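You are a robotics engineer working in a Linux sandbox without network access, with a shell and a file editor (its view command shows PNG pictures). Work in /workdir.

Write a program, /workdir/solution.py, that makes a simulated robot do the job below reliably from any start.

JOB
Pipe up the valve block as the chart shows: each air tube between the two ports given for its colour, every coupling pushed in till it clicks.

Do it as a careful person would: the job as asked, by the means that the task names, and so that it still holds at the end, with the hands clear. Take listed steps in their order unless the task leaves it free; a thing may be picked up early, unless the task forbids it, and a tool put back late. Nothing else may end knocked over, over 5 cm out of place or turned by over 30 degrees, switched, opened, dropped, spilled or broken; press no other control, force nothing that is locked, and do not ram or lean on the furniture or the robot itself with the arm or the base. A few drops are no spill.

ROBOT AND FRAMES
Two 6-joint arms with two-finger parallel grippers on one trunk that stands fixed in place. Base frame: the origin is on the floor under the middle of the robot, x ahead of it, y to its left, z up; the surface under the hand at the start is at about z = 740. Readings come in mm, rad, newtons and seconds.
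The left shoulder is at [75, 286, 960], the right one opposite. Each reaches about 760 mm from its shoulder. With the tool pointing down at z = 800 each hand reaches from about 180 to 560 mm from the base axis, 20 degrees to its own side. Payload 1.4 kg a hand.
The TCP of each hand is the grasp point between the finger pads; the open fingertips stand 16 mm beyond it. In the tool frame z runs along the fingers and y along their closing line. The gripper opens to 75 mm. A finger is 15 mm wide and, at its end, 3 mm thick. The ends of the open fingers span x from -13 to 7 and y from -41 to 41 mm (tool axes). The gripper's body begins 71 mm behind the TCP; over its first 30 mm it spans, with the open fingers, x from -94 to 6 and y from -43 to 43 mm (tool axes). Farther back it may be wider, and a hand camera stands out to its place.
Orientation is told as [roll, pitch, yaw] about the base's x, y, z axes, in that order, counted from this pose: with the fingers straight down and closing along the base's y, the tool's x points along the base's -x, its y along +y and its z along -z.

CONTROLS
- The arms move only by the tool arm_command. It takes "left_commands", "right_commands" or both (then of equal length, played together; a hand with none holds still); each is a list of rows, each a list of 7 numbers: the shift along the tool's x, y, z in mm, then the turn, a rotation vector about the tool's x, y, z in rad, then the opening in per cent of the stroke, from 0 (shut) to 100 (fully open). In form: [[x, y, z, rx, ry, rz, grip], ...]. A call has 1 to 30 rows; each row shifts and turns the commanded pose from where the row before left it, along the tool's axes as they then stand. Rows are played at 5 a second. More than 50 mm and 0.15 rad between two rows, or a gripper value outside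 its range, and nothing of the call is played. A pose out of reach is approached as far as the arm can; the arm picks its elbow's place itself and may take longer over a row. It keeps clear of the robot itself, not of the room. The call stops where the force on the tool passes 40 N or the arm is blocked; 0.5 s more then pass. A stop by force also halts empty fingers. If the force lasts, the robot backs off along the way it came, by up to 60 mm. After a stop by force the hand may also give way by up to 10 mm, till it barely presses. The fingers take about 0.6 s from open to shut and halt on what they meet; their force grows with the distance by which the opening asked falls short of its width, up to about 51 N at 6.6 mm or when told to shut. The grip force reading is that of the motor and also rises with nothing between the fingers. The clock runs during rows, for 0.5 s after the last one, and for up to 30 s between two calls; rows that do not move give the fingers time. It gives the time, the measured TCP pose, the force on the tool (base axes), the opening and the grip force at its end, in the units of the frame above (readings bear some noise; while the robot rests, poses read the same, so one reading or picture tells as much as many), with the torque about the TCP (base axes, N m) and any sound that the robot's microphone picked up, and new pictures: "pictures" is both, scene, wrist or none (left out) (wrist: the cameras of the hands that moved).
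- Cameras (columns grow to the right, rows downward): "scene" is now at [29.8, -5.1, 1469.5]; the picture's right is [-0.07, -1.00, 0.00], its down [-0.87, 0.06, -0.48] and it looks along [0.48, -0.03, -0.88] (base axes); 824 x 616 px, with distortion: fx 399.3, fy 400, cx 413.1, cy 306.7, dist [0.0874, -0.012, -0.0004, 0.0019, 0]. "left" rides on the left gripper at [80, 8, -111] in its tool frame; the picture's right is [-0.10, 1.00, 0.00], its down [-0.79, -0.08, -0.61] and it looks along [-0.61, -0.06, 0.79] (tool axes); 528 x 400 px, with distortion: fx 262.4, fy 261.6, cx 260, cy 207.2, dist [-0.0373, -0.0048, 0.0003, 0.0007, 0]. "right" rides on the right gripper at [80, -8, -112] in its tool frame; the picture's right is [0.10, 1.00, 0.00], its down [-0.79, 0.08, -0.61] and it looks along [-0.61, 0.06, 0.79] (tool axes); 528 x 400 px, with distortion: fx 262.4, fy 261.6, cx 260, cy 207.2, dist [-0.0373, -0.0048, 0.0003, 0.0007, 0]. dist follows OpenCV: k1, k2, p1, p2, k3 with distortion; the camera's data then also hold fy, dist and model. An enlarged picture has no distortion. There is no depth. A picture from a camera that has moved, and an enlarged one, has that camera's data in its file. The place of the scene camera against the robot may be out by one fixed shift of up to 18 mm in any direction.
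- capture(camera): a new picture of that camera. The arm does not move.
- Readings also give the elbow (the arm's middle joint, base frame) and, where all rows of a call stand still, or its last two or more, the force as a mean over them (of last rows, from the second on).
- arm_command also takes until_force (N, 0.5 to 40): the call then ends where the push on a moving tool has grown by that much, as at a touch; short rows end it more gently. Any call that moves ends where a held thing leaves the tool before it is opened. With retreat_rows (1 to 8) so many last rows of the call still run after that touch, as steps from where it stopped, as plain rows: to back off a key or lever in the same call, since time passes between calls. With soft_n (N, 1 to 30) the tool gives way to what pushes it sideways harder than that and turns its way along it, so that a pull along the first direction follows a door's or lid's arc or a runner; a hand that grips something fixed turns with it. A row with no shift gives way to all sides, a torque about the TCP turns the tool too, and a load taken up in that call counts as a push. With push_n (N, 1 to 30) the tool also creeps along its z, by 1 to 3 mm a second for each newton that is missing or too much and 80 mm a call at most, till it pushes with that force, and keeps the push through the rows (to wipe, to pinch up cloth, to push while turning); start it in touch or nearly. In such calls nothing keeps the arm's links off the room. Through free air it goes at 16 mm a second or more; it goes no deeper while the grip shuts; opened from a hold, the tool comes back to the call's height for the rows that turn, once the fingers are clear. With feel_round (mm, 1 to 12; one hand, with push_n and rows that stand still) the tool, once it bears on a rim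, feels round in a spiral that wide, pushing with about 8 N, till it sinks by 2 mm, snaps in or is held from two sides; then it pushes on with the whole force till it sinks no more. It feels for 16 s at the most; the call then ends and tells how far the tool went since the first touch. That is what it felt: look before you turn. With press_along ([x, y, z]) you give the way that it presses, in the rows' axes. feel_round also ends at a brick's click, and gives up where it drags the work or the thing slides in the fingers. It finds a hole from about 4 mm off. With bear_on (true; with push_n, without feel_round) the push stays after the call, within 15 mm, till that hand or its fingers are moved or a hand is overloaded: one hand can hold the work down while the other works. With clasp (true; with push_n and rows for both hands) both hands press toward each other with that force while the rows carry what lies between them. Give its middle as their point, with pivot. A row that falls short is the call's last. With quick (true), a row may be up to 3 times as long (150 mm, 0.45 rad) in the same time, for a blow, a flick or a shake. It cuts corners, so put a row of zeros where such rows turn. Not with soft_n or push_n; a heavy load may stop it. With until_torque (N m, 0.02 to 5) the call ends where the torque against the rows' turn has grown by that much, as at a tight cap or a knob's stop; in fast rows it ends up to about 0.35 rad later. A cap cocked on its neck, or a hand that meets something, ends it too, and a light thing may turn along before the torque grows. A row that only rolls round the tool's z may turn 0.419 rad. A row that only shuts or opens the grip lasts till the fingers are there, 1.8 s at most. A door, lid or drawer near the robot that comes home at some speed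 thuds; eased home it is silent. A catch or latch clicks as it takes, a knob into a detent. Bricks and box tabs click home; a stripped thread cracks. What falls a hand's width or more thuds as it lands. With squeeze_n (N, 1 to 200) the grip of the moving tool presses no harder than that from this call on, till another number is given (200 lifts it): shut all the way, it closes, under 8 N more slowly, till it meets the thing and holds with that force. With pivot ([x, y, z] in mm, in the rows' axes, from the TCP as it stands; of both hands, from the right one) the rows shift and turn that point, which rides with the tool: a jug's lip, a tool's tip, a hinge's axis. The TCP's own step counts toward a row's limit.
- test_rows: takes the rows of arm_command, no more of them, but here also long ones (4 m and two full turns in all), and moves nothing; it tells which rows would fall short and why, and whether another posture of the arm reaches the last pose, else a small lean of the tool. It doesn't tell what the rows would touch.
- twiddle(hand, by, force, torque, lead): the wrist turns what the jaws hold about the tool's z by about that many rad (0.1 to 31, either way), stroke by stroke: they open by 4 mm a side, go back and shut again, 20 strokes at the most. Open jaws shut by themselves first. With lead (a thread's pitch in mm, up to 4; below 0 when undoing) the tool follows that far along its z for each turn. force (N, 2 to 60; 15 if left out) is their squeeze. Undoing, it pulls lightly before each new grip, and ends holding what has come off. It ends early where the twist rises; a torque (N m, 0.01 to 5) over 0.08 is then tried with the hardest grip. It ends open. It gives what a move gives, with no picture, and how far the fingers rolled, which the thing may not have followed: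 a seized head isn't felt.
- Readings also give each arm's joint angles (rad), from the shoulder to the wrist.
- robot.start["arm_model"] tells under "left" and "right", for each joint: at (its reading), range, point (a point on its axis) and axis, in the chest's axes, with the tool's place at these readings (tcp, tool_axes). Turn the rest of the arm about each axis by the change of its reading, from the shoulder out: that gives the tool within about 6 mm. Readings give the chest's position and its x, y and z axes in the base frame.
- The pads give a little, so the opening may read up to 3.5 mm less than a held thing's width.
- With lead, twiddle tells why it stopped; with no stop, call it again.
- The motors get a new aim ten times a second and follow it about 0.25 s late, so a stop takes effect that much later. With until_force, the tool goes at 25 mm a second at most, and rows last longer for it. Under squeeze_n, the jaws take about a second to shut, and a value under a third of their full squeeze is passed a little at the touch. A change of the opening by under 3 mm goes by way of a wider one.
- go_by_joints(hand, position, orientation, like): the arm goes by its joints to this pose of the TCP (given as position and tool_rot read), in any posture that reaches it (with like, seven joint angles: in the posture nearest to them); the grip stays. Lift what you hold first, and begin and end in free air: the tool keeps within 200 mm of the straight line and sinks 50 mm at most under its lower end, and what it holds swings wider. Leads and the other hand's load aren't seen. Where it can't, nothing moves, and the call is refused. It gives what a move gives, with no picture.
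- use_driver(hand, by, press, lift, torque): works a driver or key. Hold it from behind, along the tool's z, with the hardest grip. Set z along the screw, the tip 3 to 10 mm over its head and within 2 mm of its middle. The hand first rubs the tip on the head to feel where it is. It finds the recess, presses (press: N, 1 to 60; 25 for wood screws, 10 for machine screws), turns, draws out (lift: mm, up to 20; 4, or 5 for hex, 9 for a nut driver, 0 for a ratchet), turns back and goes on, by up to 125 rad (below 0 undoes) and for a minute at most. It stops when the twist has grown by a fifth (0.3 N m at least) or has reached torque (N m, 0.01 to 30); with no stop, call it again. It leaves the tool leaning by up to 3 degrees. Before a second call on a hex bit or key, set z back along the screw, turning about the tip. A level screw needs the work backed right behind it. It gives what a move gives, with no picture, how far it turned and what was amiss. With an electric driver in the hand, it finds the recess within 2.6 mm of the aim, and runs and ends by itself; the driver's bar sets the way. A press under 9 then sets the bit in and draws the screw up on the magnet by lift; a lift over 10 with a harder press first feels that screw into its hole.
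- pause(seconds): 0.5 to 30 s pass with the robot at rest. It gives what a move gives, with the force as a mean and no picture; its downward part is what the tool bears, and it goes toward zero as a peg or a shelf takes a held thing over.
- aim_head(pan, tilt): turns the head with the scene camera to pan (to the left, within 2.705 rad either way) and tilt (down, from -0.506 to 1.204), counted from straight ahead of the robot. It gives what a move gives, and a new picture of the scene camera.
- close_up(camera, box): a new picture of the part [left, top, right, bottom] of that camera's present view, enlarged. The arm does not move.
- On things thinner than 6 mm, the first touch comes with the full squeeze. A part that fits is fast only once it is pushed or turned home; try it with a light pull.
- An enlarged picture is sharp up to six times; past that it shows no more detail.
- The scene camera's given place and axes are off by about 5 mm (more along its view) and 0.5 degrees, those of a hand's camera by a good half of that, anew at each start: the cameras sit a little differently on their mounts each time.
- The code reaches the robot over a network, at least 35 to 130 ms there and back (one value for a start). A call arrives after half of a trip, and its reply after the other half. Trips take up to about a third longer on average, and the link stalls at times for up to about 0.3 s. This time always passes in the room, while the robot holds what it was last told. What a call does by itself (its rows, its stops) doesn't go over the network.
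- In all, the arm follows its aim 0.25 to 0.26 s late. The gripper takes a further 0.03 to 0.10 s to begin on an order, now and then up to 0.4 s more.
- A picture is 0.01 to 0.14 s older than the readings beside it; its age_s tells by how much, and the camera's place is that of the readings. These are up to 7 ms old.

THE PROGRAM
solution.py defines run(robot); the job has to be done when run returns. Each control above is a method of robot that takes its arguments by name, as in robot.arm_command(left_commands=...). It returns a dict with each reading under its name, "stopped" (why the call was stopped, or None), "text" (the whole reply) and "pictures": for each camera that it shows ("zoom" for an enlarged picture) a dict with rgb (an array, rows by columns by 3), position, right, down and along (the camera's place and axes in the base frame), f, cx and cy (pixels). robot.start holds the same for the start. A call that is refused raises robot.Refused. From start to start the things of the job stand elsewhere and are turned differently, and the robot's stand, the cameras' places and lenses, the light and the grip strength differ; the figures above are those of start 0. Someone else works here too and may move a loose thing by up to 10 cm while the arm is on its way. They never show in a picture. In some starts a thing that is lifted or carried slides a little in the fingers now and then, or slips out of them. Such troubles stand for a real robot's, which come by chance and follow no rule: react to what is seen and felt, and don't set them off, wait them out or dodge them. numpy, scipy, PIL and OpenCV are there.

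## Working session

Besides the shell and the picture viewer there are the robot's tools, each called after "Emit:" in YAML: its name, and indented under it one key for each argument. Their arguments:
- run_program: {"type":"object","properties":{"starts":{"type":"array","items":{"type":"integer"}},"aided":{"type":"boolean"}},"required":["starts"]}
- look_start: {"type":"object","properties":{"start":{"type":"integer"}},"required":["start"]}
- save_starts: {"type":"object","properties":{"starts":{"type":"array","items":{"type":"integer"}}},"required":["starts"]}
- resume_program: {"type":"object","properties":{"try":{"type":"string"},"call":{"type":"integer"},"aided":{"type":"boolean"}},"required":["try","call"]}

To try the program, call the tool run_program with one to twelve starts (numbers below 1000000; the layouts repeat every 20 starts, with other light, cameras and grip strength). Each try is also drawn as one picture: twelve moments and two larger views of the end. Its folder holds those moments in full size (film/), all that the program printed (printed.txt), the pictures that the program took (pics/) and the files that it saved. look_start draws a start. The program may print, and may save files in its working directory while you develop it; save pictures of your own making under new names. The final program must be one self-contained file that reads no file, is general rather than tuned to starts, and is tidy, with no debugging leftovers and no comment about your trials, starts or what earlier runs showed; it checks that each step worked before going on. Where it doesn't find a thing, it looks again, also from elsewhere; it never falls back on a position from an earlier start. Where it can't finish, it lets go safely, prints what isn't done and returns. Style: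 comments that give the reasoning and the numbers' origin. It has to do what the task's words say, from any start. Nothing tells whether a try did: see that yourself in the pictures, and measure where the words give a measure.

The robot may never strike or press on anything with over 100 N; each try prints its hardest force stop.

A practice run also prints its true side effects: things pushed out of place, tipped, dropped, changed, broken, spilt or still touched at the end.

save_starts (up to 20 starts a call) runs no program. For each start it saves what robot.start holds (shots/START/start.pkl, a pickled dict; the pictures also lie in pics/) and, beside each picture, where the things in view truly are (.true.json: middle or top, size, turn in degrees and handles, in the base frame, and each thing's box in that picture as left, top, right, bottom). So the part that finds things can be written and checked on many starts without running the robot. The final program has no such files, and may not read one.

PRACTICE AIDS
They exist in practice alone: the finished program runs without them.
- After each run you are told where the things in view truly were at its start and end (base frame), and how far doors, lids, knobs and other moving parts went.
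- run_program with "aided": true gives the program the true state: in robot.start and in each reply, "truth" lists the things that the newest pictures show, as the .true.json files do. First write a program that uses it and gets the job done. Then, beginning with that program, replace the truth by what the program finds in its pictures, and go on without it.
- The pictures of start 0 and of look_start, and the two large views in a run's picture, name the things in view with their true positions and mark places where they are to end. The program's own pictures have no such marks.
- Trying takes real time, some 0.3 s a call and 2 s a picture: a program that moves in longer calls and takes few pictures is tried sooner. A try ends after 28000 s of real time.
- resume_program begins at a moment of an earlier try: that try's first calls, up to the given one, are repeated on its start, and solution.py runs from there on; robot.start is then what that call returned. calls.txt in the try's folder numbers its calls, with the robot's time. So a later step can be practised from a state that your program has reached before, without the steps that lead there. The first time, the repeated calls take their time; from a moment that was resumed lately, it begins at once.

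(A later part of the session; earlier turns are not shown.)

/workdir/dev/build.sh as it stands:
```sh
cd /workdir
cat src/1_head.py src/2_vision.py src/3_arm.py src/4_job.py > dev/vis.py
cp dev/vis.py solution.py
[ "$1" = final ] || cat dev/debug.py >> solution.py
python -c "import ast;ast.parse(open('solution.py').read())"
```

```bash
cd /workdir; cat src/1_head.py src/4_job.py
```

```text
"""Pipe up the valve block as its chart shows.

The head camera finds the ports, reads the chart and finds the tubes.  A tube that
lies beside the block points the wrong way for the wrists, so it is first lifted by
its bend and laid in front of its ports.  Then a hand takes each coupling, leaning
back so that its camera looks along it, and steers the pin into the port by what
that camera sees of both.  A coupling counts as plugged once it has clicked and
stands a light pull.  Every step is planned from a fresh look, so a step that fails
is simply followed by whatever the tube needs next.  A last look makes sure that
all twelve couplings are still home.

Lengths are in mm, angles in rad, forces in N.  The sizes of the parts were
measured in close-ups.  "World" is the base frame as the head camera sees it.
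"""
from collections import Counter, namedtuple
from contextlib import suppress
from itertools import combinations, product

import cv2
import numpy as np
from scipy.optimize import least_squares
from scipy.sparse.csgraph import dijkstra
from scipy.spatial import cKDTree
from scipy.spatial.transform import Rotation

DEG = np.pi / 180
UP = np.array([0.0, 0.0, 1.0])
TABLE_Z = 740.0

# The block: twelve ports in a level row on its upright front, each in a brass hexagon.
PORT_NAMES = "ABC123456DEF"
PORT_LEFT = np.array([220, 182, 136, 95, 57, 19, -19, -57, -95, -136, -182, -220.0])
PORT_Z = TABLE_Z + 41
HEXAGON_FLATS = (5.0, 6.9)  # from the port's middle to the brass ring's inner and outer flats
# Boxes (low corner, high corner) from the middle of the row, as (into the block, left, up):
# the bodies, and the valves and knobs that stand on them.
BLOCK_BOXES = (((0, -241, -41), (50, 241, 34)), ((20, -232, 34), (48, 232, 58)),
               ((22, -150, 58), (48, 150, 80)))
# The block stands in the middle of a bench 1200 wide.  At the bench's right end is a wall
# with a sill, and the robot's own base plate reaches up to its front.
BENCH_X, BENCH_HALF_WIDTH = (250.0, 800.0), 600.0
WALL_BOX = ((-600, -900, -41), (500, -555, 900))
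ROBOT_BOX = ((-200, -450, 0), (160, 450, 870))  # from the base's origin
# The chart draws the row at a smaller scale.  It is 420 by 300 and leans back by 30
# degrees; its boxes count from the middle of its row of dots.
CHART_SCALE = 0.82
CHART_BOXES = (((-112, -217, -184), (60, 217, -130)), ((-80, -217, -130), (60, 217, -40)),
               ((-28, -217, -40), (60, 217, 85)))

# A coupling is round about its axis.  It is placed by the point of the axis where the
# fingers take it, and shaped by (distance ahead of that point, radius).
PIN_TIP = 30.0
SLEEVE = ((21.0, 6.0), (20.0, 6.95), (13.0, 6.95))  # steel
BODY = ((13.0, 6.95), (9.5, 7.2), (-4.0, 7.2), (-6.5, 6.95), (-14.0, 3.05))  # coloured
PLUG_LENGTH = 37.0  # what stands out of a port
TUBE_LENGTH = 290.0
TUBE_RADIUS = 2.0
LYING_Z = TABLE_Z + 7
# Hues in degrees, once the picture is balanced so that the table is grey.
HUES = {"red": 2, "orange": 22, "yellow": 48, "green": 137, "blue": 220, "black": None}

# A coupling's or a port's place and direction.  As a goal for a hand it also tells how far
# the hand is rolled about that direction, which is how it gains reach.
Axis = namedtuple("Axis", "point ahead roll", defaults=[0.0])
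Pose = namedtuple("Pose", "position axes")


class Setback(Exception):
    """A step did not work out; the hand has to let go and the robot to look afresh."""


# ---------------------------------------------------------------- geometry

def unit(v):
    return v / np.linalg.norm(v, axis=-1, keepdims=True)


def turn(rotvec):
    return cv2.Rodrigues(np.asarray(rotvec, float))[0]


def rotvec(matrix):
    return Rotation.from_matrix(matrix).as_rotvec()


def level(heading):
    return np.array([np.cos(heading), np.sin(heading), 0.0])


def heading_of(direction):
    return np.arctan2(direction[1], direction[0])


def angle_between(start, end):
    """The turn about the vertical, to the left, that takes one direction to another."""
    return (heading_of(end) - heading_of(start) + np.pi) % (2 * np.pi) - np.pi


def frame_along(ahead, up=UP):
    """Columns: ahead, left, up."""
    left = unit(np.cross(up, ahead))
    return np.column_stack([ahead, left, np.cross(ahead, left)])


def frame_of(axis):
    return frame_along(axis.ahead) @ turn([axis.roll, 0, 0])


def axis_of(point, frame):
    _, left, up = frame[:, 1] @ frame_along(frame[:, 0])
    return Axis(point, frame[:, 0], np.arctan2(up, left))


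def shifted(axis, ahead=0.0, up=0.0, by=0.0):
    return axis._replace(point=axis.point + ahead * axis.ahead + up * UP + by)


def to_world(pose, points):
    return pose.position + np.asarray(points, float) @ pose.axes.T


def to_local(pose, points):
    return (points - pose.position) @ pose.axes


def spread(direction, along, across):
    """Covariance with one standard deviation along a direction and another across it."""
    outer = np.outer(direction, direction)
    return along ** 2 * outer + across ** 2 * (np.eye(3) - outer)


def rings(profile, count=36):
    """Points on a round shape, in its own (ahead, left, up) frame."""
    angles = np.arange(count) * 2 * np.pi / count
    return np.array([(ahead, radius * np.sin(a), radius * np.cos(a))
                     for ahead, radius in profile for a in angles])


class Fixture:
    """Something that stands still, with its own frame and the boxes that it fills."""

    def __init__(self, middle, heading, boxes):
        self.middle = np.array(middle, float)
        self.frame = frame_along(level(heading))
        self.inward, self.left = self.frame[:, 0], self.frame[:, 1]
        self.boxes = [np.array(box, float) for box in boxes]

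    def world(self, local):
        return self.middle + np.asarray(local, float) @ self.frame.T

    def local(self, world):
        return (world - self.middle) @ self.frame

    def port(self, index):
        return self.middle + np.multiply.outer(PORT_LEFT[index], self.left)

    def corners(self):
        return [self.world([(x, y, z) for x in box[:, 0] for y in box[:, 1] for z in box[:, 2]])
                for box in self.boxes]

    def clearance(self, points):
        local = self.local(points)
        return min((np.linalg.norm(local - np.clip(local, *box), axis=1).min()
                    for box in self.boxes), default=np.inf)




# ---------------------------------------------------------------- the bench

# What a look tells of one tube: its loose couplings, its points on the table, and a search
# tree of the other tubes' points.
Tube = namedtuple("Tube", "colour couplings points clutter")


class Bench:
    """What the head camera has found out, and which ports are plugged."""

    def __init__(self, robot):
        self.robot, self.camera = robot, Camera(robot, "scene")
        self.eye, self.eye_error = None, np.zeros(3)
        self.block = self.chart = None
        self.wanted = {}  # colour: its two ports
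        self.plugged = set()

    def aim_head(self, pan, tilt):
        self.robot.aim_head(pan=pan, tilt=tilt)
        self.eye = camera_pose(self.robot.capture(camera="scene")["pictures"]["scene"])

    def look(self, points, margin):
        eye = Pose(self.eye.position + self.eye_error, self.eye.axes)
        return self.camera.look(eye, np.array(points, float), margin)

    def find_fixtures(self):
        """Find the block and read the chart, with the head turned elsewhere if need be."""
        across = np.array([0, 320.0, 0])
        for pan, tilt, x in ((0, 1.0, 510), (0.15, 0.95, 430), (-0.15, 0.9, 600), (0, 0.85, 510)):
            self.aim_head(pan, tilt)
            near = np.array([x, 0, PORT_Z])
            view = self.look([near - across, near + across], 0)
            row = find_port_row(view, near, unit(across), 10)
            if not row:
                continue
            middle, heading = place_row(view, row, near, 1)
            # The camera's place is least sure along its view; the row's height settles that.
            lift = (PORT_Z - middle[2]) * UP
            self.eye_error += lift
            self.block = Fixture(middle + lift, heading, BLOCK_BOXES)
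            near = self.block.world((260, 0, 140))  # the chart stands behind the block
            view = self.look([near - across, near + across], 70)
            row = find_chart_row(view, near)
            self.wanted = read_chart(view, row) if row else {}
            if self.wanted:
                self.chart = Fixture(*place_row(view, row, near, CHART_SCALE), CHART_BOXES)
                return
        raise Setback("the block or its chart was not found")

    def free_ports(self, colour):
        return [port for port in self.wanted[colour] if port not in self.plugged]

    def tether(self, colour):
        """Where a tube leaves its plugged coupling; None while both ends are loose."""
        for port in self.plugged.intersection(self.wanted[colour]):
            return self.block.port(port) - PLUG_LENGTH * self.block.inward
        return None

    def beside_block(self, *boxes):
        return Fixture(self.block.middle, heading_of(self.block.inward), boxes)

    def obstacles(self):
        plugs = self.beside_block(*(((-PLUG_LENGTH, left - 8, -8), (0, left + 8, 8))
                                    for left in PORT_LEFT[list(self.plugged)]))
        return [self.block, self.chart, plugs]

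    def clearance(self, points):
        room = [self.beside_block(WALL_BOX), Fixture(np.zeros(3), 0, [ROBOT_BOX])]
        return min(fixture.clearance(points) for fixture in self.obstacles() + room)

    def halves(self):
        """The bench's two halves as (low corner, high corner), and some air in front of them."""
        middle = self.block.middle[1]
        return [((BENCH_X[0] - 20, y), (BENCH_X[1], y + BENCH_HALF_WIDTH - 10))
                for y in (middle - BENCH_HALF_WIDTH + 10, middle)]

    def head_views(self):
        return [(self.look([(x, y, TABLE_Z) for x, y in product(*zip(low, high))], 0), 0, low, high)
                for low, high in self.halves()]

    def survey(self, colour, views):
        """Find a tube in views, each as (view, what the fingers hide, low corner, high corner)."""
        found, own, clutter = [], [], [np.zeros((1, 3))]
        for view, fingers, low, high in views:
            hidden = np.maximum(fingers, view.cover(
                corners for fixture in self.obstacles() for corners in fixture.corners()))
            for other in HUES:
                points = tube_points(view, other, low, high, hidden)
                (own if other == colour else clutter).append(points)
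            headings = np.arange(0, 360, 10) * DEG
            for score, spot in spot_couplings(view, colour, low, high, headings, hidden, 3):
                coupling, share = fit_coupling(view, colour, spot, (3, 3, 0.3, 0.02, 0.2))
                if score > 0.42:
                    found.append((score + share, coupling))
        couplings = self.loose_ends(colour, [coupling for _, coupling in best_apart(found)])
        return Tube(colour, couplings, np.vstack(own), cKDTree(np.vstack(clutter)))

    def loose_ends(self, colour, candidates):
        """The first candidates that can be a tube's ends: on the bench and within its length.

        Dark things round the bench can pass for a black coupling.
        """
        ends, anchor = [], self.tether(colour)
        for end in candidates:
            aside = abs(self.block.local(end.point)[1])
            if end.point[0] > BENCH_X[0] and aside < BENCH_HALF_WIDTH - 60:
                anchor = end.point if anchor is None else anchor
                if np.linalg.norm(end.point - anchor) < TUBE_LENGTH + PLUG_LENGTH:
                    ends.append(end)
        return ends[:len(self.free_ports(colour))]

    def check_plugs(self):
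        """Strike off the ports whose coupling is gone; tells how far the others stand out."""
        view = self.look(self.block.port([0, 11]), 50)
        depths = np.arange(-22, -1, 0.1)
        strip = np.array([[(depth, left, 0) for left in range(-3, 4)] for depth in depths])
        seams = {}  # where the colour gives way to the sleeve's steel
        for colour, ports in self.wanted.items():
            for port in self.plugged.intersection(ports):
                pixels = view.project(self.block.port(port) + strip @ self.block.frame.T)
                if sample(view.likeness(colour), pixels[depths < -12]).mean() > 0.15:
                    tint = sample(view.tint(colour), pixels).mean(axis=1)
                    seams[port] = depths[(tint[:-20] - tint[20:]).argmax()]
        self.plugged = set(seams)
        return {port: np.median(list(seams.values())) - seam for port, seam in seams.items()}


# ---------------------------------------------------------------- planning

TRAVEL_Z = TABLE_Z + 160  # the fingertips pass over the block's knobs
HOVER = 60.0  # twice what the arm's height can be misread by
# 6 mm to spare on either side of a coupling, and still clear of one in the next port.
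APPROACH_GAP = 26.0
ROLLS = np.array([0, 7, -7, 14, -14, 21, -21, 28, -28]) * DEG
HANGING_COUPLING = 35.0  # its 44 mm, less what the tube's bend takes up
UNFIT = 1000.0  # the cost from which a way is taken only for want of another

Plugging = namedtuple("Plugging", "arm grip held port")
Turning = namedtuple("Turning", "arm grip held rest")
Carrying = namedtuple("Carrying", "arm grip held rising laying")


def cheapest(options):
    return min(options, key=lambda option: option[0])[1] if options else None


class Planner:
    """Chooses a tube's next step.  Costs are in mm of leeway given up."""

    def __init__(self, bench, arms):
        self.bench, self.block, self.arms = bench, bench.block, arms
        self.misses = []  # places where a hand has come up empty

    def misses_at(self, points):
        return sum(np.linalg.norm(points - miss, axis=-1) < 14 for miss in self.misses)

    @staticmethod
    def covered(tube, coupling):
        """Whether another tube runs across a coupling, so that the fingers would catch it too."""
        return tube.clutter.query(coupling.point)[0] < 8

    def can_take(self, arm, goal):
        goals = goal, shifted(goal, up=HOVER)
        return arm.reaches(*goals) and all(
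            self.bench.clearance(to_world(arm.pose_for(each), hand_points(APPROACH_GAP))) > 6
            for each in goals)

    def grip(self, arm, coupling):
        """The least rolled goal at which an arm can take a coupling, or None."""
        arm.held = GRIP
        grips = (coupling._replace(roll=roll) for roll in ROLLS)
        return next((grip for grip in grips if self.can_take(arm, grip)), None)

    def pinch(self, arm, axis):
        """The most upright goal at which an arm can take a tube, or None."""
        arm.held = PINCH
        heading = heading_of(axis.ahead)
        # Tilted sideways, the upper fingertip would pass over the tube.  It is better to
        # stand askew to the tube, which the closing fingers then turn their way.
< truncated lines 348-632 >
...d is a little rolled, only one of the open tips was down

    @staticmethod
    def pinch_tube(arm):
        """Shut gently on a tube, and again if that squashes it flat: so held, it slips out.

        Shutting at speed would drive the thin fingertips into the tube, which then clings
        to them.  Under 8 N they shut slowly.
        """
        for _ in range(6):
            with suppress(Setback):  # a squashed tube may stop the call as if it were lost
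                arm.set_opening(0.0, squeeze=7, rows=7)
                arm.set_opening(0.0, squeeze=12)
                if arm.gap > 1.5:
                    return
            arm.set_opening(APPROACH_GAP)
            arm.set_opening(4 * TUBE_RADIUS, rows=1)
        raise Setback("the fingers get no hold of the tube")

    def carry(self, tube, plan):
        """Lift a tube by the hose and lay it in front of its ports."""
        arm = plan.arm
        self.straddle_tube(tube, plan)
        self.pinch_tube(arm)
        arm.move(arm.within_reach(shifted(arm.place, up=35)), speed=90)
        for goals in (plan.rising, plan.laying):
            if not arm.holding:
                raise Setback("the tube is not in the fingers")
            arm.move(*map(arm.within_reach, goals), speed=90)
        arm.set_opening(APPROACH_GAP)

    # ------------------------------------------------------------ taking a coupling

    def sight_coupling(self, arm, colour, guess, window, heights):
        """Find a coupling with the hand's camera, within a window (mm) of a guess.

        A curl of the tube may hide it from one height.  The tube may also prop it up on its
        pin; then it shows only its rear end, till the hand tips forward likewise.
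        """
        guesses, fits = [guess], []
        propped = Axis(np.append(guess.point[:2], LYING_Z + 9),
                       unit(level(heading_of(guess.ahead)) - np.tan(25 * DEG) * UP), guess.roll)
        if self.planner.can_take(arm, propped):
            guesses.append(propped)
        for up, each in product(heights, guesses):
            arm.settle(shifted(each, up=up), window / 4)
            view, fingers = arm.look(each.point, window + 16)
            fits.append(find_coupling(view, colour, each, window, fingers))
            if fits[-1][1] > 0.7:  # in clear view, over 0.8 of its edges are found
                break
        coupling, share = max(fits, key=lambda fit: fit[1])
        if share < 0.5:
            raise Setback("the coupling is not where it was seen")
        return coupling

    def pick(self, arm, colour, grip, held):
        arm.held, arm.opening = held, APPROACH_GAP
        arm.move(self.overhead(arm, grip), shifted(grip, up=HOVER), speed=200)
        grip = self.sight_coupling(arm, colour, grip, 28, (HOVER, 40))
        grip = self.sight_coupling(arm, colour, grip, 8, (20, 40, HOVER))
        # Rolled, the lower of the open fingers would meet the table first.
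        short = max((APPROACH_GAP / 2 + 2) * abs(np.sin(grip.roll)) - 1.5, 0)
        arm.settle(shifted(grip, up=short + 3), 1.0)
        arm.move(shifted(grip, up=short))
        for _ in range(3):  # on so short a way friction may hold the arm back altogether
            if arm.place.point[2] > grip.point[2] + short + 0.8:
                arm.bear_down(2)
        arm.set_opening(0.0)
        self.check_hold(arm)
        arm.move(shifted(grip, up=25), shifted(grip, up=HOVER), speed=80)
        self.check_hold(arm)
        depth = self.block.local(grip.point)[0]
        if depth > -45:  # from beside the block, come round its corner
            arm.move(arm.within_reach(shifted(grip, up=90, by=-(depth + 75) * self.block.inward)),
                     speed=90)

    @staticmethod
    def lower(arm, rest):
        """Bring what the hand holds down to a place on the table."""
        heights = max(arm.place.point[2] - rest.point[2], HOVER), 35, 3
        arm.move(*(arm.within_reach(shifted(rest, up=up)) for up in heights), speed=80)

    @staticmethod
    def check_hold(arm):
        if not HELD_GAP[0] < arm.gap < HELD_GAP[1]:
            raise Setback("the coupling is not in the fingers")

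    def measure_hold(self, arm):
        """See how the coupling sits.  The pads keep it centred, but it may slide between them."""
        self.check_hold(arm)
        pose = arm.pose
        usual = Axis(to_world(pose, GRIP.point), pose.axes @ GRIP.ahead)
        seen, score = fit_held_coupling(arm.look(usual.point, 18)[0], usual, pose.axes @ HAND_UP)
        held = Axis(to_local(pose, seen.point), seen.ahead @ pose.axes)
        # A true fit scores about 0.7, a false one 0.3.  With the nose far up, the hand would
        # have to stand so upright that the fingers meet the block's top edge.
        if score < 0.44 or held.ahead @ HAND_UP > np.sin(10 * DEG):
            raise Setback("the coupling sits badly in the fingers")
        arm.held = held

    # ------------------------------------------------------------ plugging

    def sight_ports(self, arm, port, reach):
        """Correct the hand's pose by the free ports within reach (mm) of one, if any is seen."""
        ports = self.block.port([other for other in range(12) if other not in self.bench.plugged
                                 and abs(PORT_LEFT[other] - PORT_LEFT[port]) <= reach])
        held = arm.place
        view, fingers = arm.look([held.point, *ports], 18)
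        shell = held.point + 1.05 * rings(SLEEVE + BODY) @ frame_along(held.ahead).T
        fits = fit_ports(view, ports, self.block.frame, np.maximum(fingers, view.cover([shell])))
        pairs = [(seen, known) for known, (seen, share) in zip(ports, fits) if share > 0.25]
        if pairs:
            arm.learn(view, pairs)
        return bool(pairs)

    def line_up(self, arm, port, mouth):
        """Bring the pin to a port's mouth; tells whether the port was seen on the way."""
        # From above the row shows under the fingers; from in front the port between them.
        arm.move(shifted(mouth, -45, 55), speed=90)
        self.check_hold(arm)
        self.sight_ports(arm, port, 90)
        arm.move(shifted(mouth, -45, 10), speed=90)
        seen = False
        for ahead, up in ((-32, -1), (-21, -4)):
            arm.settle(shifted(mouth, ahead, up), 2.0, PIN_TIP)
            self.measure_hold(arm)
            seen |= self.sight_ports(arm, port, 50)
        if seen:
            steps = (-15, -2), (-10, 0), (-6, 0), (-3, 0), (0, 0), (3, 0)
            arm.creep([shifted(mouth, ahead, up) for ahead, up in steps])
        return seen

    @staticmethod
    def push_home(arm, mouth, force):
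        """Push the coupling in; tells whether it has clicked and then stood a light pull."""
        home = shifted(mouth, PIN_TIP - SLEEVE[0][0])
        try:
            arm.press(shifted(mouth, 4), (1, 2, 4, 6))
            # The latch takes about 20 N.  A push that lingers there counts as a blocked arm.
            arm.press(home, [*np.arange(force, 7, -4)[::-1], *np.arange(force, 0, -5), 0])
            if arm.clicked:
                seated = arm.place.point
                arm.press(home, (-2, -4, -6, -6))
                # Held fast, the hand gives 3 to 6 mm; free, it comes back by 15 or more.
                arm.clicked = (seated - arm.place.point) @ mouth.ahead < 9
            if arm.clicked:
                arm.press(home, (-3, 0))
        except Setback as setback:  # a stop must not make the hand tear out a latched coupling
            print(f"pushing: {setback}")
        return arm.clicked

    def draw_back(self, arm, mouth):
        """Draw back from a port after a push without a click; tells whether the pin came out.

        A pin that went in askew jams in the seal.  Let go, it rights itself in the port.
        """
        arm.move(shifted(mouth, -25), speed=40)
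        depth = (arm.place.point - mouth.point) @ mouth.ahead
        if depth < -8:
            return True
        arm.move(shifted(mouth, depth), speed=40)
        arm.set_opening(APPROACH_GAP)
        self.take_in_port(arm, shifted(mouth, depth))
        return False

    def take_in_port(self, arm, goal):
        arm.held = GRIP
        arm.settle(goal, 1.5)
        arm.set_opening(0.0)
        self.measure_hold(arm)

    def mouth(self, arm, port):
        mouth = self.planner.mouth(arm, port)
        if not mouth:
            raise Setback(f"port {PORT_NAMES[port]} is out of reach")
        return mouth

    def plug(self, arm, port):
        self.measure_hold(arm)
        mouth = self.mouth(arm, port)
        arm.clicked, free = False, True
        for force in (22, 25, 28):
            if free and not self.line_up(arm, port, mouth):
                continue
            if self.push_home(arm, mouth, force):
                self.bench.plugged.add(port)
                return
            free = self.draw_back(arm, mouth)
        raise Setback(f"the coupling did not click into port {PORT_NAMES[port]}")

    def push_again(self, port):
        """Take hold of a coupling in its port and push it home."""
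        arm = self.arms[0 if PORT_LEFT[port] > 0 else 1]
        arm.held, arm.opening, arm.clicked = GRIP, APPROACH_GAP, False
        try:
            mouth = self.mouth(arm, port)
            arm.move(self.overhead(arm, shifted(mouth, -22)), shifted(mouth, -2, 40))
            arm.settle(shifted(mouth, 5, 15), 1.5)
            self.take_in_port(arm, shifted(mouth, 7))
            self.push_home(arm, mouth, 22)
        except Setback as setback:
            print(f"port {PORT_NAMES[port]}: {setback}")
        self.withdraw(arm)

    def inspect(self):
        """See that the couplings are still home, as a tug on a tube may have drawn one back."""
        for port, gap in self.bench.check_plugs().items():
            if gap > 1.2:  # four times the scatter among couplings that are home
                self.push_again(port)
                if self.bench.check_plugs().get(port, 0) > 2.5:
                    self.bench.plugged.discard(port)

    # ------------------------------------------------------------ letting go

    def put_down(self, tube, plan):
        """Lay what the fingers still hold on the tube's bed."""
        arm = plan.arm
        arm.held = plan.held
        point = shifted(self.planner.bed(tube), -90 if isinstance(plan, Carrying) else -10).point
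        try:
            if arm.place.point[2] > LYING_Z + 15:
                self.lower(arm, Axis(point, level(heading_of(arm.place.ahead))))
        except Setback as setback:
            print(f"putting down: {setback}")

    def withdraw(self, arm):
        """Let go, rise clear and park."""
        for attempt in range(4):
            try:
                if arm.opening < APPROACH_GAP:
                    arm.set_opening(APPROACH_GAP)
                if attempt >= 2:  # the shoulder alone lifts the hand out of any posture
                    arm.sweep([arm.joints - [0, 0.2, 0, 0, 0, 0]], 60)
                elif arm.place.point[2] < TRAVEL_Z:
                    arm.move(shifted(arm.place, -5, 30), speed=60)
                arm.held = GRIP
                clear = [] if attempt >= 2 else [self.overhead(arm, shifted(arm.place, -10))]
                arm.move(*clear, self.parking(arm), speed=220 / (1 + attempt))
                return
            except Setback as setback:
                print(f"withdrawing: {setback}")

    def clear_hands(self):
        for arm in self.arms:
            self.withdraw(arm)

    # ------------------------------------------------------------ the whole

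    def choose(self, tube):
        """The next step for a tube, or None.  The surest kinds of step come first."""
        planner, moves = self.planner, self.moves[tube.colour]
        if self.bench.tether(tube.colour) is None:
            plan = planner.plugging(tube, True) or (moves < 4 and planner.carrying(tube, True))
        else:  # where turning has not helped, hanging free lets the end untwist
            plan = (planner.plugging(tube, True) or (moves % 2 == 0 and planner.turning(tube, True))
                    or planner.carrying(tube, True))
        return (plan or planner.plugging(tube, False) or planner.turning(tube, False)
                or planner.carrying(tube, False))

    def advance(self, colour):
        """Look at a tube and do the next thing that it needs."""
        tube = self.bench.survey(colour, self.bench.head_views())
        plan = self.choose(tube)
        if not plan:
            tube = self.bench.survey(colour, self.hand_views())
            plan = self.choose(tube)
        if not plan:
            raise Setback("no loose end is seen that a hand can take")
        self.moves[colour] += 1
        try:
            if isinstance(plan, Plugging):
                self.pick(plan.arm, colour, plan.grip, plan.held)
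                self.plug(plan.arm, plan.port)
                print(f"{colour}: clicked into port {PORT_NAMES[plan.port]}")
                self.moves[colour] = 0
            elif isinstance(plan, Turning):
                self.pick(plan.arm, colour, plan.grip, plan.held)
                self.lower(plan.arm, plan.rest)
            else:
                self.carry(tube, plan)
        except Setback as setback:
            print(f"{colour}: {setback}")
            self.planner.misses.append(plan.grip.point)
            # A hose caught in place of a coupling may be a plugged one, and is let go at once.
            if plan.arm.holding and (isinstance(plan, Carrying) or plan.arm.gap > HELD_GAP[0]):
                self.put_down(tube, plan)
        self.withdraw(plan.arm)

    def pipe_up(self, colour):
        try:
            for _ in range(8):  # a tube needs three steps if nothing goes wrong
                if self.bench.free_ports(colour):
                    self.advance(colour)
        except Setback as setback:
            print(f"{colour}: {setback}")
            self.clear_hands()

    def work(self):
        self.clear_hands()
        self.bench.find_fixtures()
        self.block, self.planner = self.bench.block, Planner(self.bench, self.arms)
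        for arm in self.arms:
            self.calibrate(arm)
            self.withdraw(arm)
        wanted = self.bench.wanted
        # From the middle outward, so that there is always free table on a tube's outer side.
        order = sorted(wanted, key=lambda colour: np.abs(PORT_LEFT[wanted[colour]]).max())
        for _ in range(3):  # a tube that was given up may come free once the others are in
            for colour in order:
                self.pipe_up(colour)
            self.inspect()
            if len(self.bench.plugged) == len(PORT_NAMES):
                return


def run(robot):
    job = Job(robot)
    try:
        job.work()
    except (Setback, robot.Refused) as reason:
        print(f"Not done: {reason}.")
        job.clear_hands()
    for colour in job.bench.wanted:
        for port in job.bench.free_ports(colour):
            print(f"Not done: the {colour} tube is not home in port {PORT_NAMES[port]}.")
```

```bash
cd /workdir; sed -n 178,470p src/4_job.py
```

```text
        arm.held = PINCH
        heading = heading_of(axis.ahead)
        # Tilted sideways, the upper fingertip would pass over the tube.  It is better to
        # stand askew to the tube, which the closing fingers then turn their way.
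        to_radial = angle_between(axis.ahead, axis.point - arm.shoulder)
        for tilt in np.arange(0, 43, 7) * DEG:  # any more brings the camera to the table
            for skew in np.arange(0, 41, 10) * DEG:
                ahead = level(heading + np.clip(to_radial, -skew, skew))
                pinch = arm.tilted(Axis(axis.point, ahead), tilt)
                if abs(pinch.roll) < 7 * DEG:
                    break
            pinch = pinch._replace(roll=0.0)
            if self.can_take(arm, pinch):
                # The hand keeps its tilt, so that the tube's two ends hang down equally far.
                ahead = level(heading_of(pinch.ahead))
                arm.held = Axis(PINCH.point, ahead @ arm.pose_for(pinch).axes)
                return Axis(pinch.point, ahead)
        return None

    def mouth(self, arm, port):
        """The goal with the pin's tip at a port's mouth, or None if it is out of reach."""
        for roll in ROLLS[:5]:
            mouth = shifted(Axis(self.block.port(port), self.block.inward, roll), -PIN_TIP)
            if arm.reaches(shifted(mouth, 15), shifted(mouth, -45, 55)):
                return mouth
        return None

    def bed(self, tube):
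        """The middle of a free place for a tube's loose ends, in front of their ports."""
        lefts = PORT_LEFT[self.bench.free_ports(tube.colour)]
        # Slanting inward, the tube's bend comes to lie away from the tubes already plugged.
        ahead = turn(-np.sign(PORT_LEFT[self.bench.wanted[tube.colour]].mean()) * 25 * DEG * UP)
        frame = ahead @ self.block.frame
        depth, aside = np.mgrid[75:126:10, -150:151:10].reshape(2, -1)
        beds = self.block.world(np.column_stack([-depth, lefts.mean() + aside,
                                                 np.full(len(depth), LYING_Z - PORT_Z)]))
        # A tube's two ends hang 54 mm apart.
        ends = product((-15, 15), (-27, 27) if len(lefts) == 2 else (0,), (0,))
        room = np.min([tube.clutter.query(beds + frame @ end)[0] for end in ends], axis=0)
        cost = np.maximum(40 - room, 0) ** 2 / 10 + 0.1 * np.abs(aside) + 0.3 * (depth - 75)
        tether = self.bench.tether(tube.colour)
        if tether is not None:
            cost += np.maximum(np.abs(np.abs((beds - tether) @ self.block.left) - 110) - 60, 0)
        return Axis(beds[cost.argmin()], frame[:, 0])

    def other_end_cost(self, tube, coupling, port):
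        """How badly the tube's other end will lie once this one is in a port."""
        others = [other for other in tube.couplings if other is not coupling]
        if not others:
            return UNFIT
        depth, left, _ = self.block.local(others[0].point)
        aside = left - PORT_LEFT[port]
        # That end swings round to point away from the port, and a hand still has to take it
        # from behind.
        cost = UNFIT * (others[0].ahead @ self.block.inward < 0.6 or not -135 < depth < -35
                        or abs(aside) > 270)
        # It should lie toward its own port, and the tube should not be drawn across it.
        to_own_port = (PORT_LEFT[self.bench.wanted[tube.colour]] - PORT_LEFT[port]).sum()
        cost += 200 * (aside * to_own_port < 0)
        cost += 100 * (aside * (left - self.block.local(coupling.point)[1]) < 0)
        return cost + 2 * max(70 - abs(aside), 0) + 0.1 * abs(PORT_LEFT[port])

    def plugging(self, tube, choosy):
        """The best way to plug one of a tube's ends as it lies, or None."""
        ports = self.bench.free_ports(tube.colour)
        options = []
        for port, coupling, arm in product(ports, tube.couplings, self.arms):
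            grip = self.grip(arm, coupling)
            mouth = grip and self.mouth(arm, port)
            if not mouth:
                continue
            room = tube.clutter.query(coupling.point)[0]
            misses = max(self.misses_at(coupling.point) - 1, 0)  # one may be a chance slip
            cost = (3 * max(25 - room, 0) + 0.05 * np.linalg.norm(coupling.point - arm.shoulder)
                    + 2 * (abs(grip.roll) + abs(mouth.roll)) / DEG
                    + UNFIT * (misses / 2 + self.covered(tube, coupling)))
            if len(ports) == 2:
                cost += self.other_end_cost(tube, coupling, port)
            if cost < UNFIT or (not choosy and misses < 3):
                options.append((cost, Plugging(arm, grip, GRIP, port)))
        return cheapest(options)

    def turning(self, tube, choosy):
        """The best way to set an end down where a hand can take it from behind, or None."""
        bed, options = self.bed(tube), []
        for coupling, arm, held in product(tube.couplings, self.arms, UPRIGHT_GRIPS):
            arm.held = held
            if (self.misses_at(coupling.point) > 3 or (choosy and self.covered(tube, coupling))
                    or not self.can_take(arm, coupling)):
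                continue
            for angle in np.arange(-60, 61, 15) * DEG:
                rest = shifted(Axis(bed.point, turn(angle * UP) @ self.block.inward), -15)
                if self.can_take(arm, rest):
                    # Turned the long way round, the tube would get a curl.
                    twist = abs(arm.posture(rest)[5] - arm.posture(coupling)[5])
                    options.append((2 * abs(angle) + twist, Turning(arm, coupling, held, rest)))
        return cheapest(options)

    def carrying(self, tube, choosy):
        """The best way to take a tube by the hose and bring its ends to their bed, or None."""
        tether = self.bench.tether(tube.colour)
        if not len(tube.points) or (tether is None and not tube.couplings):
            return None
        if tube.couplings:
            lengths = np.min([lengths_along(tube.points, shifted(coupling, BODY[-1][0]).point)
                              for coupling in tube.couplings], axis=0)
        else:
            root = tube.points[np.linalg.norm(tube.points - tether, axis=1).argmin()]
            lengths = TUBE_LENGTH - lengths_along(tube.points, root)
        # A tethered tube is taken near its loose end.  A loose one is taken by its middle, or
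        # else its longer end would land first and fold back.
        best, leeway = (60, 130) if tether is not None else (TUBE_LENGTH / 2, 45 if choosy else 130)
        costs = (np.abs(lengths - best) + 3 * np.maximum(16 - tube.clutter.query(tube.points)[0], 0)
                 + 20 * (self.misses_at(tube.points) // 2)
                 + UNFIT * (tube.points[:, 0] < BENCH_X[0] + 18))
        while costs.min() < leeway:
            index = costs.argmin()
            costs[np.linalg.norm(tube.points - tube.points[index], axis=1) < 7] = np.inf
            axis = tube_axis(tube.points, lengths, index)
            for arm, way in product(sorted(self.arms, key=lambda arm: -arm.outward * axis.point[1]),
                                    (1, -1) if axis.ahead[0] > 0 else (-1, 1)):
                pinch = self.pinch(arm, Axis(axis.point, way * axis.ahead))
                path = pinch and self.path(arm, tube, pinch, way, lengths[index])
                if path:
                    return Carrying(arm, pinch, arm.held, *path)
        return None

    def hanging(self, tube, pinch, way, length, bed):
        """How far the pins will hang under the fingers, and the ways of laying them down.

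        Each way is the side (1: left) to which the hand heads, and the heading from the
        fingers to the pins.  way: 1 if the hand heads along the tube toward its loose end.
        """
        tether, heading = self.bench.tether(tube.colour), heading_of(bed.ahead)
        if tether is not None:  # turned the other way, the tube would get a curl
            side = way * np.copysign(1, (bed.point - tether) @ self.block.left)
            return max(length, 20) + HANGING_COUPLING, [(side, heading)]
        ahead = sum(coupling.ahead for coupling in tube.couplings)
        if np.linalg.norm(ahead) < 2 * np.cos(15 * DEG):
            longer = max(length, TUBE_LENGTH - length)
            return longer + HANGING_COUPLING, [(1, heading), (-1, heading)]
        # With its ends side by side the tube lies in its own shape, to which it will spring
        # back.  Some are bent, so that the couplings point aside; turned over, to the other.
        tips = np.mean([shifted(end, PIN_TIP).point for end in tube.couplings], axis=0)
        chord = tips - pinch.point
        side, bend = np.sign(angle_between(chord, pinch.ahead)), angle_between(chord, ahead)
        return np.linalg.norm(chord) + 12, [(side, heading - bend), (-side, heading + bend)]

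    def path(self, arm, tube, pinch, way, length):
        """Goals that lift a pinched tube, and goals that lay it down; None if out of reach.

        The hand draws back as it comes down, so that the couplings trail and point ahead.
        """
        tether, bed = self.bench.tether(tube.colour), self.bed(tube)
        hang, ways = self.hanging(tube, pinch, way, length, bed)

        def aloft(point, height, ahead):
            point = np.append(point[:2], TABLE_Z + height)
            if tether is not None:
                slack = 0.85 * (TUBE_LENGTH - length)
                point = tether + (point - tether) * min(slack / np.linalg.norm(point - tether), 1)
            return Axis(point, ahead)

        height = hang + 80  # the pins pass over the plugged tubes
        rising = [aloft(pinch.point, height, pinch.ahead)] if tether is None else []
        depth, left, _ = self.block.local(pinch.point)
        if depth > -70 and abs(left) > PORT_LEFT[0]:  # the ends have to go round the block's corner
            corner = self.block.world((-70, np.sign(left) * np.clip(abs(left), 300, 400), 0))
            rising.append(aloft(corner, height, pinch.ahead))
        tips = shifted(bed, PIN_TIP).point
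        # The tube has to lie aslant enough for its bend to stay 30 mm from the bench's edge.
        least = np.arccos(min((tips[0] - BENCH_X[0] - 30) / hang, 1))
        for (side, heading), dip in product(ways, (0, 0.2, 0.4)):  # a dip rights a tilted hand
            chord = level(heading if abs(heading) > least else np.copysign(least, bed.ahead[1]))
            across = unit(side * np.cross(UP, chord) - dip * UP)
            laying = [aloft(tips - hang * np.cos(angle) * chord, hang * np.sin(angle), across)
                      for angle in (75 * DEG, 55 * DEG, 35 * DEG, np.arcsin(28 / hang))]
            if arm.reaches(*laying[1:]):
                return ([*rising, aloft(tips + 10 * chord, height, across)],
                        [aloft(tips, hang + 15, across), *laying])
        return None


# ---------------------------------------------------------------- the job

HELD_GAP = (10.0, 15.5)  # a body of 14 mm, less what the pads give


class Job:
    def __init__(self, robot):
        self.arms = [Arm(robot, "left"), Arm(robot, "right")]
        self.bench = Bench(robot)
        self.block = self.planner = None
        self.moves = Counter()  # how often each tube has been moved since it was last plugged

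    # ------------------------------------------------------------ getting ready

    @staticmethod
    def parking(arm):
        """High over the bench's front corner: out of the head camera's way, and off the wall."""
        return Axis(np.array([290.0, 410 * arm.outward, 1010]), turn([0, LEAN / 2, 0])[:, 0])

    @staticmethod
    def overhead(arm, goal):
        return arm.within_reach(shifted(goal, up=max(TRAVEL_Z - goal.point[2], 0)))

    def calibrate(self, arm):
        """Find the camera's place on the hand, then the hand's errors by the row of ports."""
        parking, views = self.parking(arm), []
        for step in range(7):
            arm.move(shifted(parking, by=step * np.array([10, -45 * arm.outward, 0])))
            views.append(arm.look(to_world(arm.pose, arm.fingertips()), 14)[0])
            if len(views) >= 3 and arm.locate_camera(views):
                break
        else:
            raise Setback(f"the {arm.side} camera does not see its fingers")
        learnt = 0
        # Three unlike postures tell the joints' errors apart; the other stands are spare.
        stands = (10, 0), (170, -25), (40, 20), (-20, 0), (110, 0), (30, 0), (120, -15)
        for left, heading in np.array(stands) * [1, DEG] * arm.outward:
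            ahead = turn(heading * UP) @ self.block.inward
            arm.move(Axis(self.block.world((-105, left, 125)), ahead))
            near = self.block.world((0, left + 235 * np.tan(heading), 0))
            half = (190 if learnt else 270) * self.block.left
            view, _ = arm.look([near - half, near + half], 0)
            # At first the error may pass the ports' spacing, so nearly all have to be seen.
            row = find_port_row(view, near, self.block.left, 7 if learnt else 10)
            if not row:
                continue
            ports = self.block.port(list(row))
            distances = np.linalg.norm(ports - view.origin, axis=1, keepdims=True)
            seen = view.origin + view.rays(np.array(list(row.values()))) * distances
            if not learnt or np.abs((seen - ports) @ self.block.left).max() < 25:
                arm.learn(view, zip(seen, ports), along=50.0, across=0.8)
                learnt += 1
            if learnt == 3:
                return
        if not learnt:
            raise Setback(f"the {arm.side} camera does not find the ports")

    def hand_views(self):
        """Views of the bench from the hands, for what the head cannot make out."""
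        views = []
        for arm in self.arms:
            arm.held = PINCH
            for y in self.block.middle[1] + arm.outward * np.array([390, 130]):
                low, high = (BENCH_X[0] - 20, y - 130), (BENCH_X[1] - 100, y + 130)
                arm.move(arm.within_reach(Axis(np.array([360, y, 990]), level(0))))
                views.append((*arm.look([(*low, TABLE_Z), (*high, TABLE_Z)], 60), low, high))
            self.withdraw(arm)
        return views

    # ------------------------------------------------------------ moving a tube

    @staticmethod
    def sight_tube(arm, tube, point, shift, window):
        """Refine, within a window, how far a tube lies from where the head saw it."""
        view, fingers = arm.look(point + shift, window + 45)
        view.origin = view.origin - shift
        half = window + 35
        seen = tube_points(view, tube.colour, point[:2] - half, point[:2] + half, fingers)
        more, share = tube_shift(seen, tube.points, window) if len(seen) > 15 else (0, 0)
        if share < 0.4:
            raise Setback("the tube is not where it was seen")
        return shift + more

    @staticmethod
    def feel_table(arm, pinch, shift):
        """Set the fingertips down at a shifted goal; returns the shift, refined by the touch."""
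        sight = pinch.point + shift - to_world(arm.pose, arm.mount.position)
        arm.settle(shifted(pinch, up=35, by=shift), 2.0, speed=100)
        # What the height was misjudged by has misplaced the tube along the line of sight.
        misjudged = arm.touch_down(shifted(pinch, by=shift)) - TABLE_Z - shift[2]
        return shift + misjudged * sight / sight[2]

    def straddle_tube(self, tube, plan):
        """Set the fingertips on the table either side of a tube."""
        arm, pinch = plan.arm, plan.grip
        arm.held, arm.opening = plan.held, APPROACH_GAP
        # From back along the fingers the camera has the spot in view however they are tilted.
        fingers = arm.pose_for(pinch).axes[:, 2]
        arm.move(arm.within_reach(shifted(pinch, by=fingers * (TRAVEL_Z - TABLE_Z) / fingers[2])),
                 speed=200)
        shift = self.sight_tube(arm, tube, pinch.point, np.zeros(3), 36)
        shift = self.feel_table(arm, pinch, shift)
        arm.move(shifted(arm.place, up=20), shifted(pinch, up=55, by=shift), speed=100)
        self.feel_table(arm, pinch, self.sight_tube(arm, tube, pinch.point, shift, 18))
        arm.set_opening(4 * TUBE_RADIUS, rows=1)
        arm.bear_down(6)  # if the hand is a little rolled, only one of the open tips was down

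    @staticmethod
    def pinch_tube(arm):
        """Shut gently on a tube, and again if that squashes it flat: so held, it slips out.
```

```bash
cd /workdir; ls runs | grep ^047; cat dev/lg.sh; R=$(ls runs | grep ^047 | grep 203); sh dev/lg.sh $R 174 195 | cut -c1-220 | head -70
```

```text
047_start119
047_start142
047_start168
047_start175
047_start193
047_start203
047_start239
047_start259
047_start276
047_start298
047_start309
047_start325
# lg.sh run from to [pattern]
awk -v a=$2 -v b=$3 '{n=substr($1,2)+0; if(n>=a&&n<=b) print}' /workdir/runs/$1/log.txt | grep -E "${4:-.}" | sed -E 's/ +/ /g; s/\[ /[/g; s/ \]/]/g; s/^\[([0-9]+) [0-9]+s\]/\1/' | cut -c1-170
175 survey yellow ['[445. -182.1 747.] h5.4 p-0.2 r0 L[-45.3 -141.6]', '[436.9 -133. 747.] h35.7 p0.1 r0 L[-53.5 -92.5]'] 523
175 plan ('Plugging', 'right', '[436.9 -133. 747.] h35.7 p0.1 r0 t40', '3') 0.3s
177 settle 1 [-0.6 -1.7 0.7] lag [-1 6 0 -2 5 -5]
178 poor 0.24 [437.6 -133.1 746.9] h39.3 p-6.0 r0
179 settle 1 [-0.4 -0.9 -0.5] lag [-1 6 0 -2 5 -5]
180 poor 0.44 [435.6 -122.3 748.5] h34.8 p-9.7 r0
180 ## yellow: the coupling is not where it was seen
184 survey yellow ['[445. -182.2 747.] h5.6 p-0.3 r0 L[-45.4 -141.7]', '[436.9 -133.1 747.] h34.6 p0.1 r0 L[-53.5 -92.7]'] 525
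184 plan ('Plugging', 'right', '[436.9 -133.1 747.] h34.6 p0.1 r0 t40', '3') 0.3s
186 settle 1 [-1. -1.7 -0.5] lag [-1 6 0 -2 5 -5]
187 poor 0.38 [432.6 -126.3 748.5] h36.2 p-3.3 r0
188 settle 1 [-0.4 -0.8 -0.4] lag [-1 6 0 -2 5 -5]
189 poor 0.47 [435.3 -122.3 748.9] h34.5 p-11.2 r0
189 ## yellow: the coupling is not where it was seen
193 survey yellow ['[445. -182.1 747.] h5.3 p-0.3 r0 L[-45.3 -141.6]', '[437. -133. 747.] h37.2 p0.1 r0 L[-53.4 -92.6]'] 526
193 plan ('Plugging', 'right', '[445. -182.1 747.] h5.3 p-0.3 r0 t40', 'D') 0.2s
195 settle 1 [0.6 -0.2 -0.2] lag [-1 6 0 -2 5 -5]
```

```bash
cd /workdir; sh dev/lg.sh 047_start259 395 412 | head -40; cat runs/047_start259/printed.txt | head -30; cd dev; python ov.py c2 w560 047_start203 178 180 187 189
```

```text
395 touch 3.3 [3.7 2.6 3.5] 5
397 tube shift [3.6 -2.4 0.] 1.0 123
399 settle 2 [-0.6 -0.2 -0.7] lag [-5 -2 4 3 0 -1]
405 touch 3.2 [-1.2 0.5 -0.] 6
406 HEARD None STOP stopped in row 1 (right hand): the held thing left the tool; the commanded pose is now the measured one
406 ## orange: the right arm stopped: stopped in row 1 (right hand): the held thing left the tool; the commanded pose is now the measured one
407 opening 26.0 25.6 0.0 [312. -283.4 746.4] h-42.1 p-1.1 r-1
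411 survey orange ['[453.4 -303.4 747.] h-10.0 p-0.3 r0 L[-15.4 -315.7]', '[351.8 -142.9 747.] h62.5 p-0.1 r0 L[-117.5 -155.4]'] 559
411 plan ('Carrying', 'right', '[308. -286.1 742.] h-53.1 p0.0 r0 t0', 'tips L[-47.8 -195.8 162.1] [281.6 -306.1 768.] h131.3 p-21.8 r0') 0.3s
orange: the right arm stopped: stopped in row 1 (right hand): the held thing left the tool; the commanded pose is now the measured one
plugged 12 cpu 84
```

View /tmp/a.png

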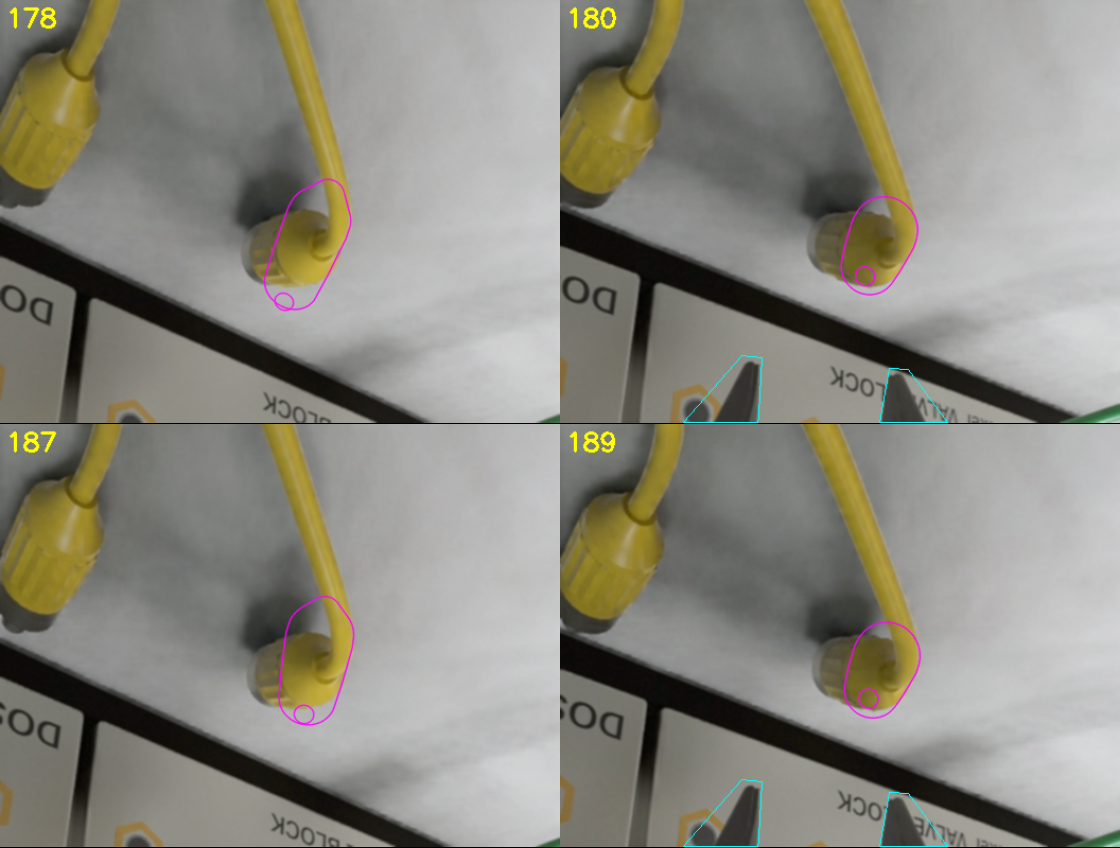

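```bash
cd /workdir; sh dev/build.sh final; cp solution.py /tmp/final_048.py; wc -l solution.py; grep -nE "open\(|log\(|rec\(|pickle|truth|imwrite|TODO|debug" solution.py; awk 'length>100' solution.py | wc -l; python -m pyflakes solution.py 2>&1 | head; grep -niE "start|trial|earlier|\brun\b" solution.py
```

```text
1854 solution.py
236:        image = np.log(cv2.GaussianBlur(self.rgb, (0, 0), 1.1) + 0.15)
0
python3.13: No module named pyflakes
94:def angle_between(start, end):
96:    return (heading_of(end) - heading_of(start) + np.pi) % (2 * np.pi) - np.pi
256:        picture = robot.start["pictures"].get(name) or robot.capture(camera=name)["pictures"][name]
448:        run = np.append(0, np.cumsum(np.linalg.norm(sides, axis=1)))
449:        even = (np.arange(90) + 0.5) / 90 * run[-1]
450:        points = np.column_stack([np.interp(even, run, shell[hull, k]) for k in range(3)])
451:        normals = normals_of(sides[np.searchsorted(run, even) - 1],
485:    From behind it is a stack of like arcs, and a fit that starts from a guess may settle on
490:    # Arcs as (ahead, weight, angles).  Edges: the cone's end and rim, the start of the ribs,
579:    """World points, 1 mm apart; rows run along x, columns along y."""
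639:    starts = [guess]
643:        starts.append(Axis(along_sight(spot.point, guess.point[2]), ahead, guess.roll))
644:    fits = [fit_coupling(view, colour, start, (8, 3, 5, 6 * DEG, 10 * DEG), hidden)
645:            for start in starts]
731:    def __init__(self, start, side):
732:        model = {key: np.array(value) for key, value in start["arm_model"][side].items()}
733:        chest = Pose(np.array(start["chest position"]), np.array(start["chest axes"]).T)
838:        self.chain = Chain(robot.start, side)
841:        self.take_readings(robot.start)
952:        run = np.append(0, np.cumsum(legs))
953:        count = 1 + int(run[-1] / speed * 5)
954:        eased = run[-1] * (1 - np.cos(np.pi * np.arange(1, count + 1) / count)) / 2
955:        self.play(np.column_stack([np.interp(eased, run, angles) for angles in postures.T]))
1845:def run(robot):
```

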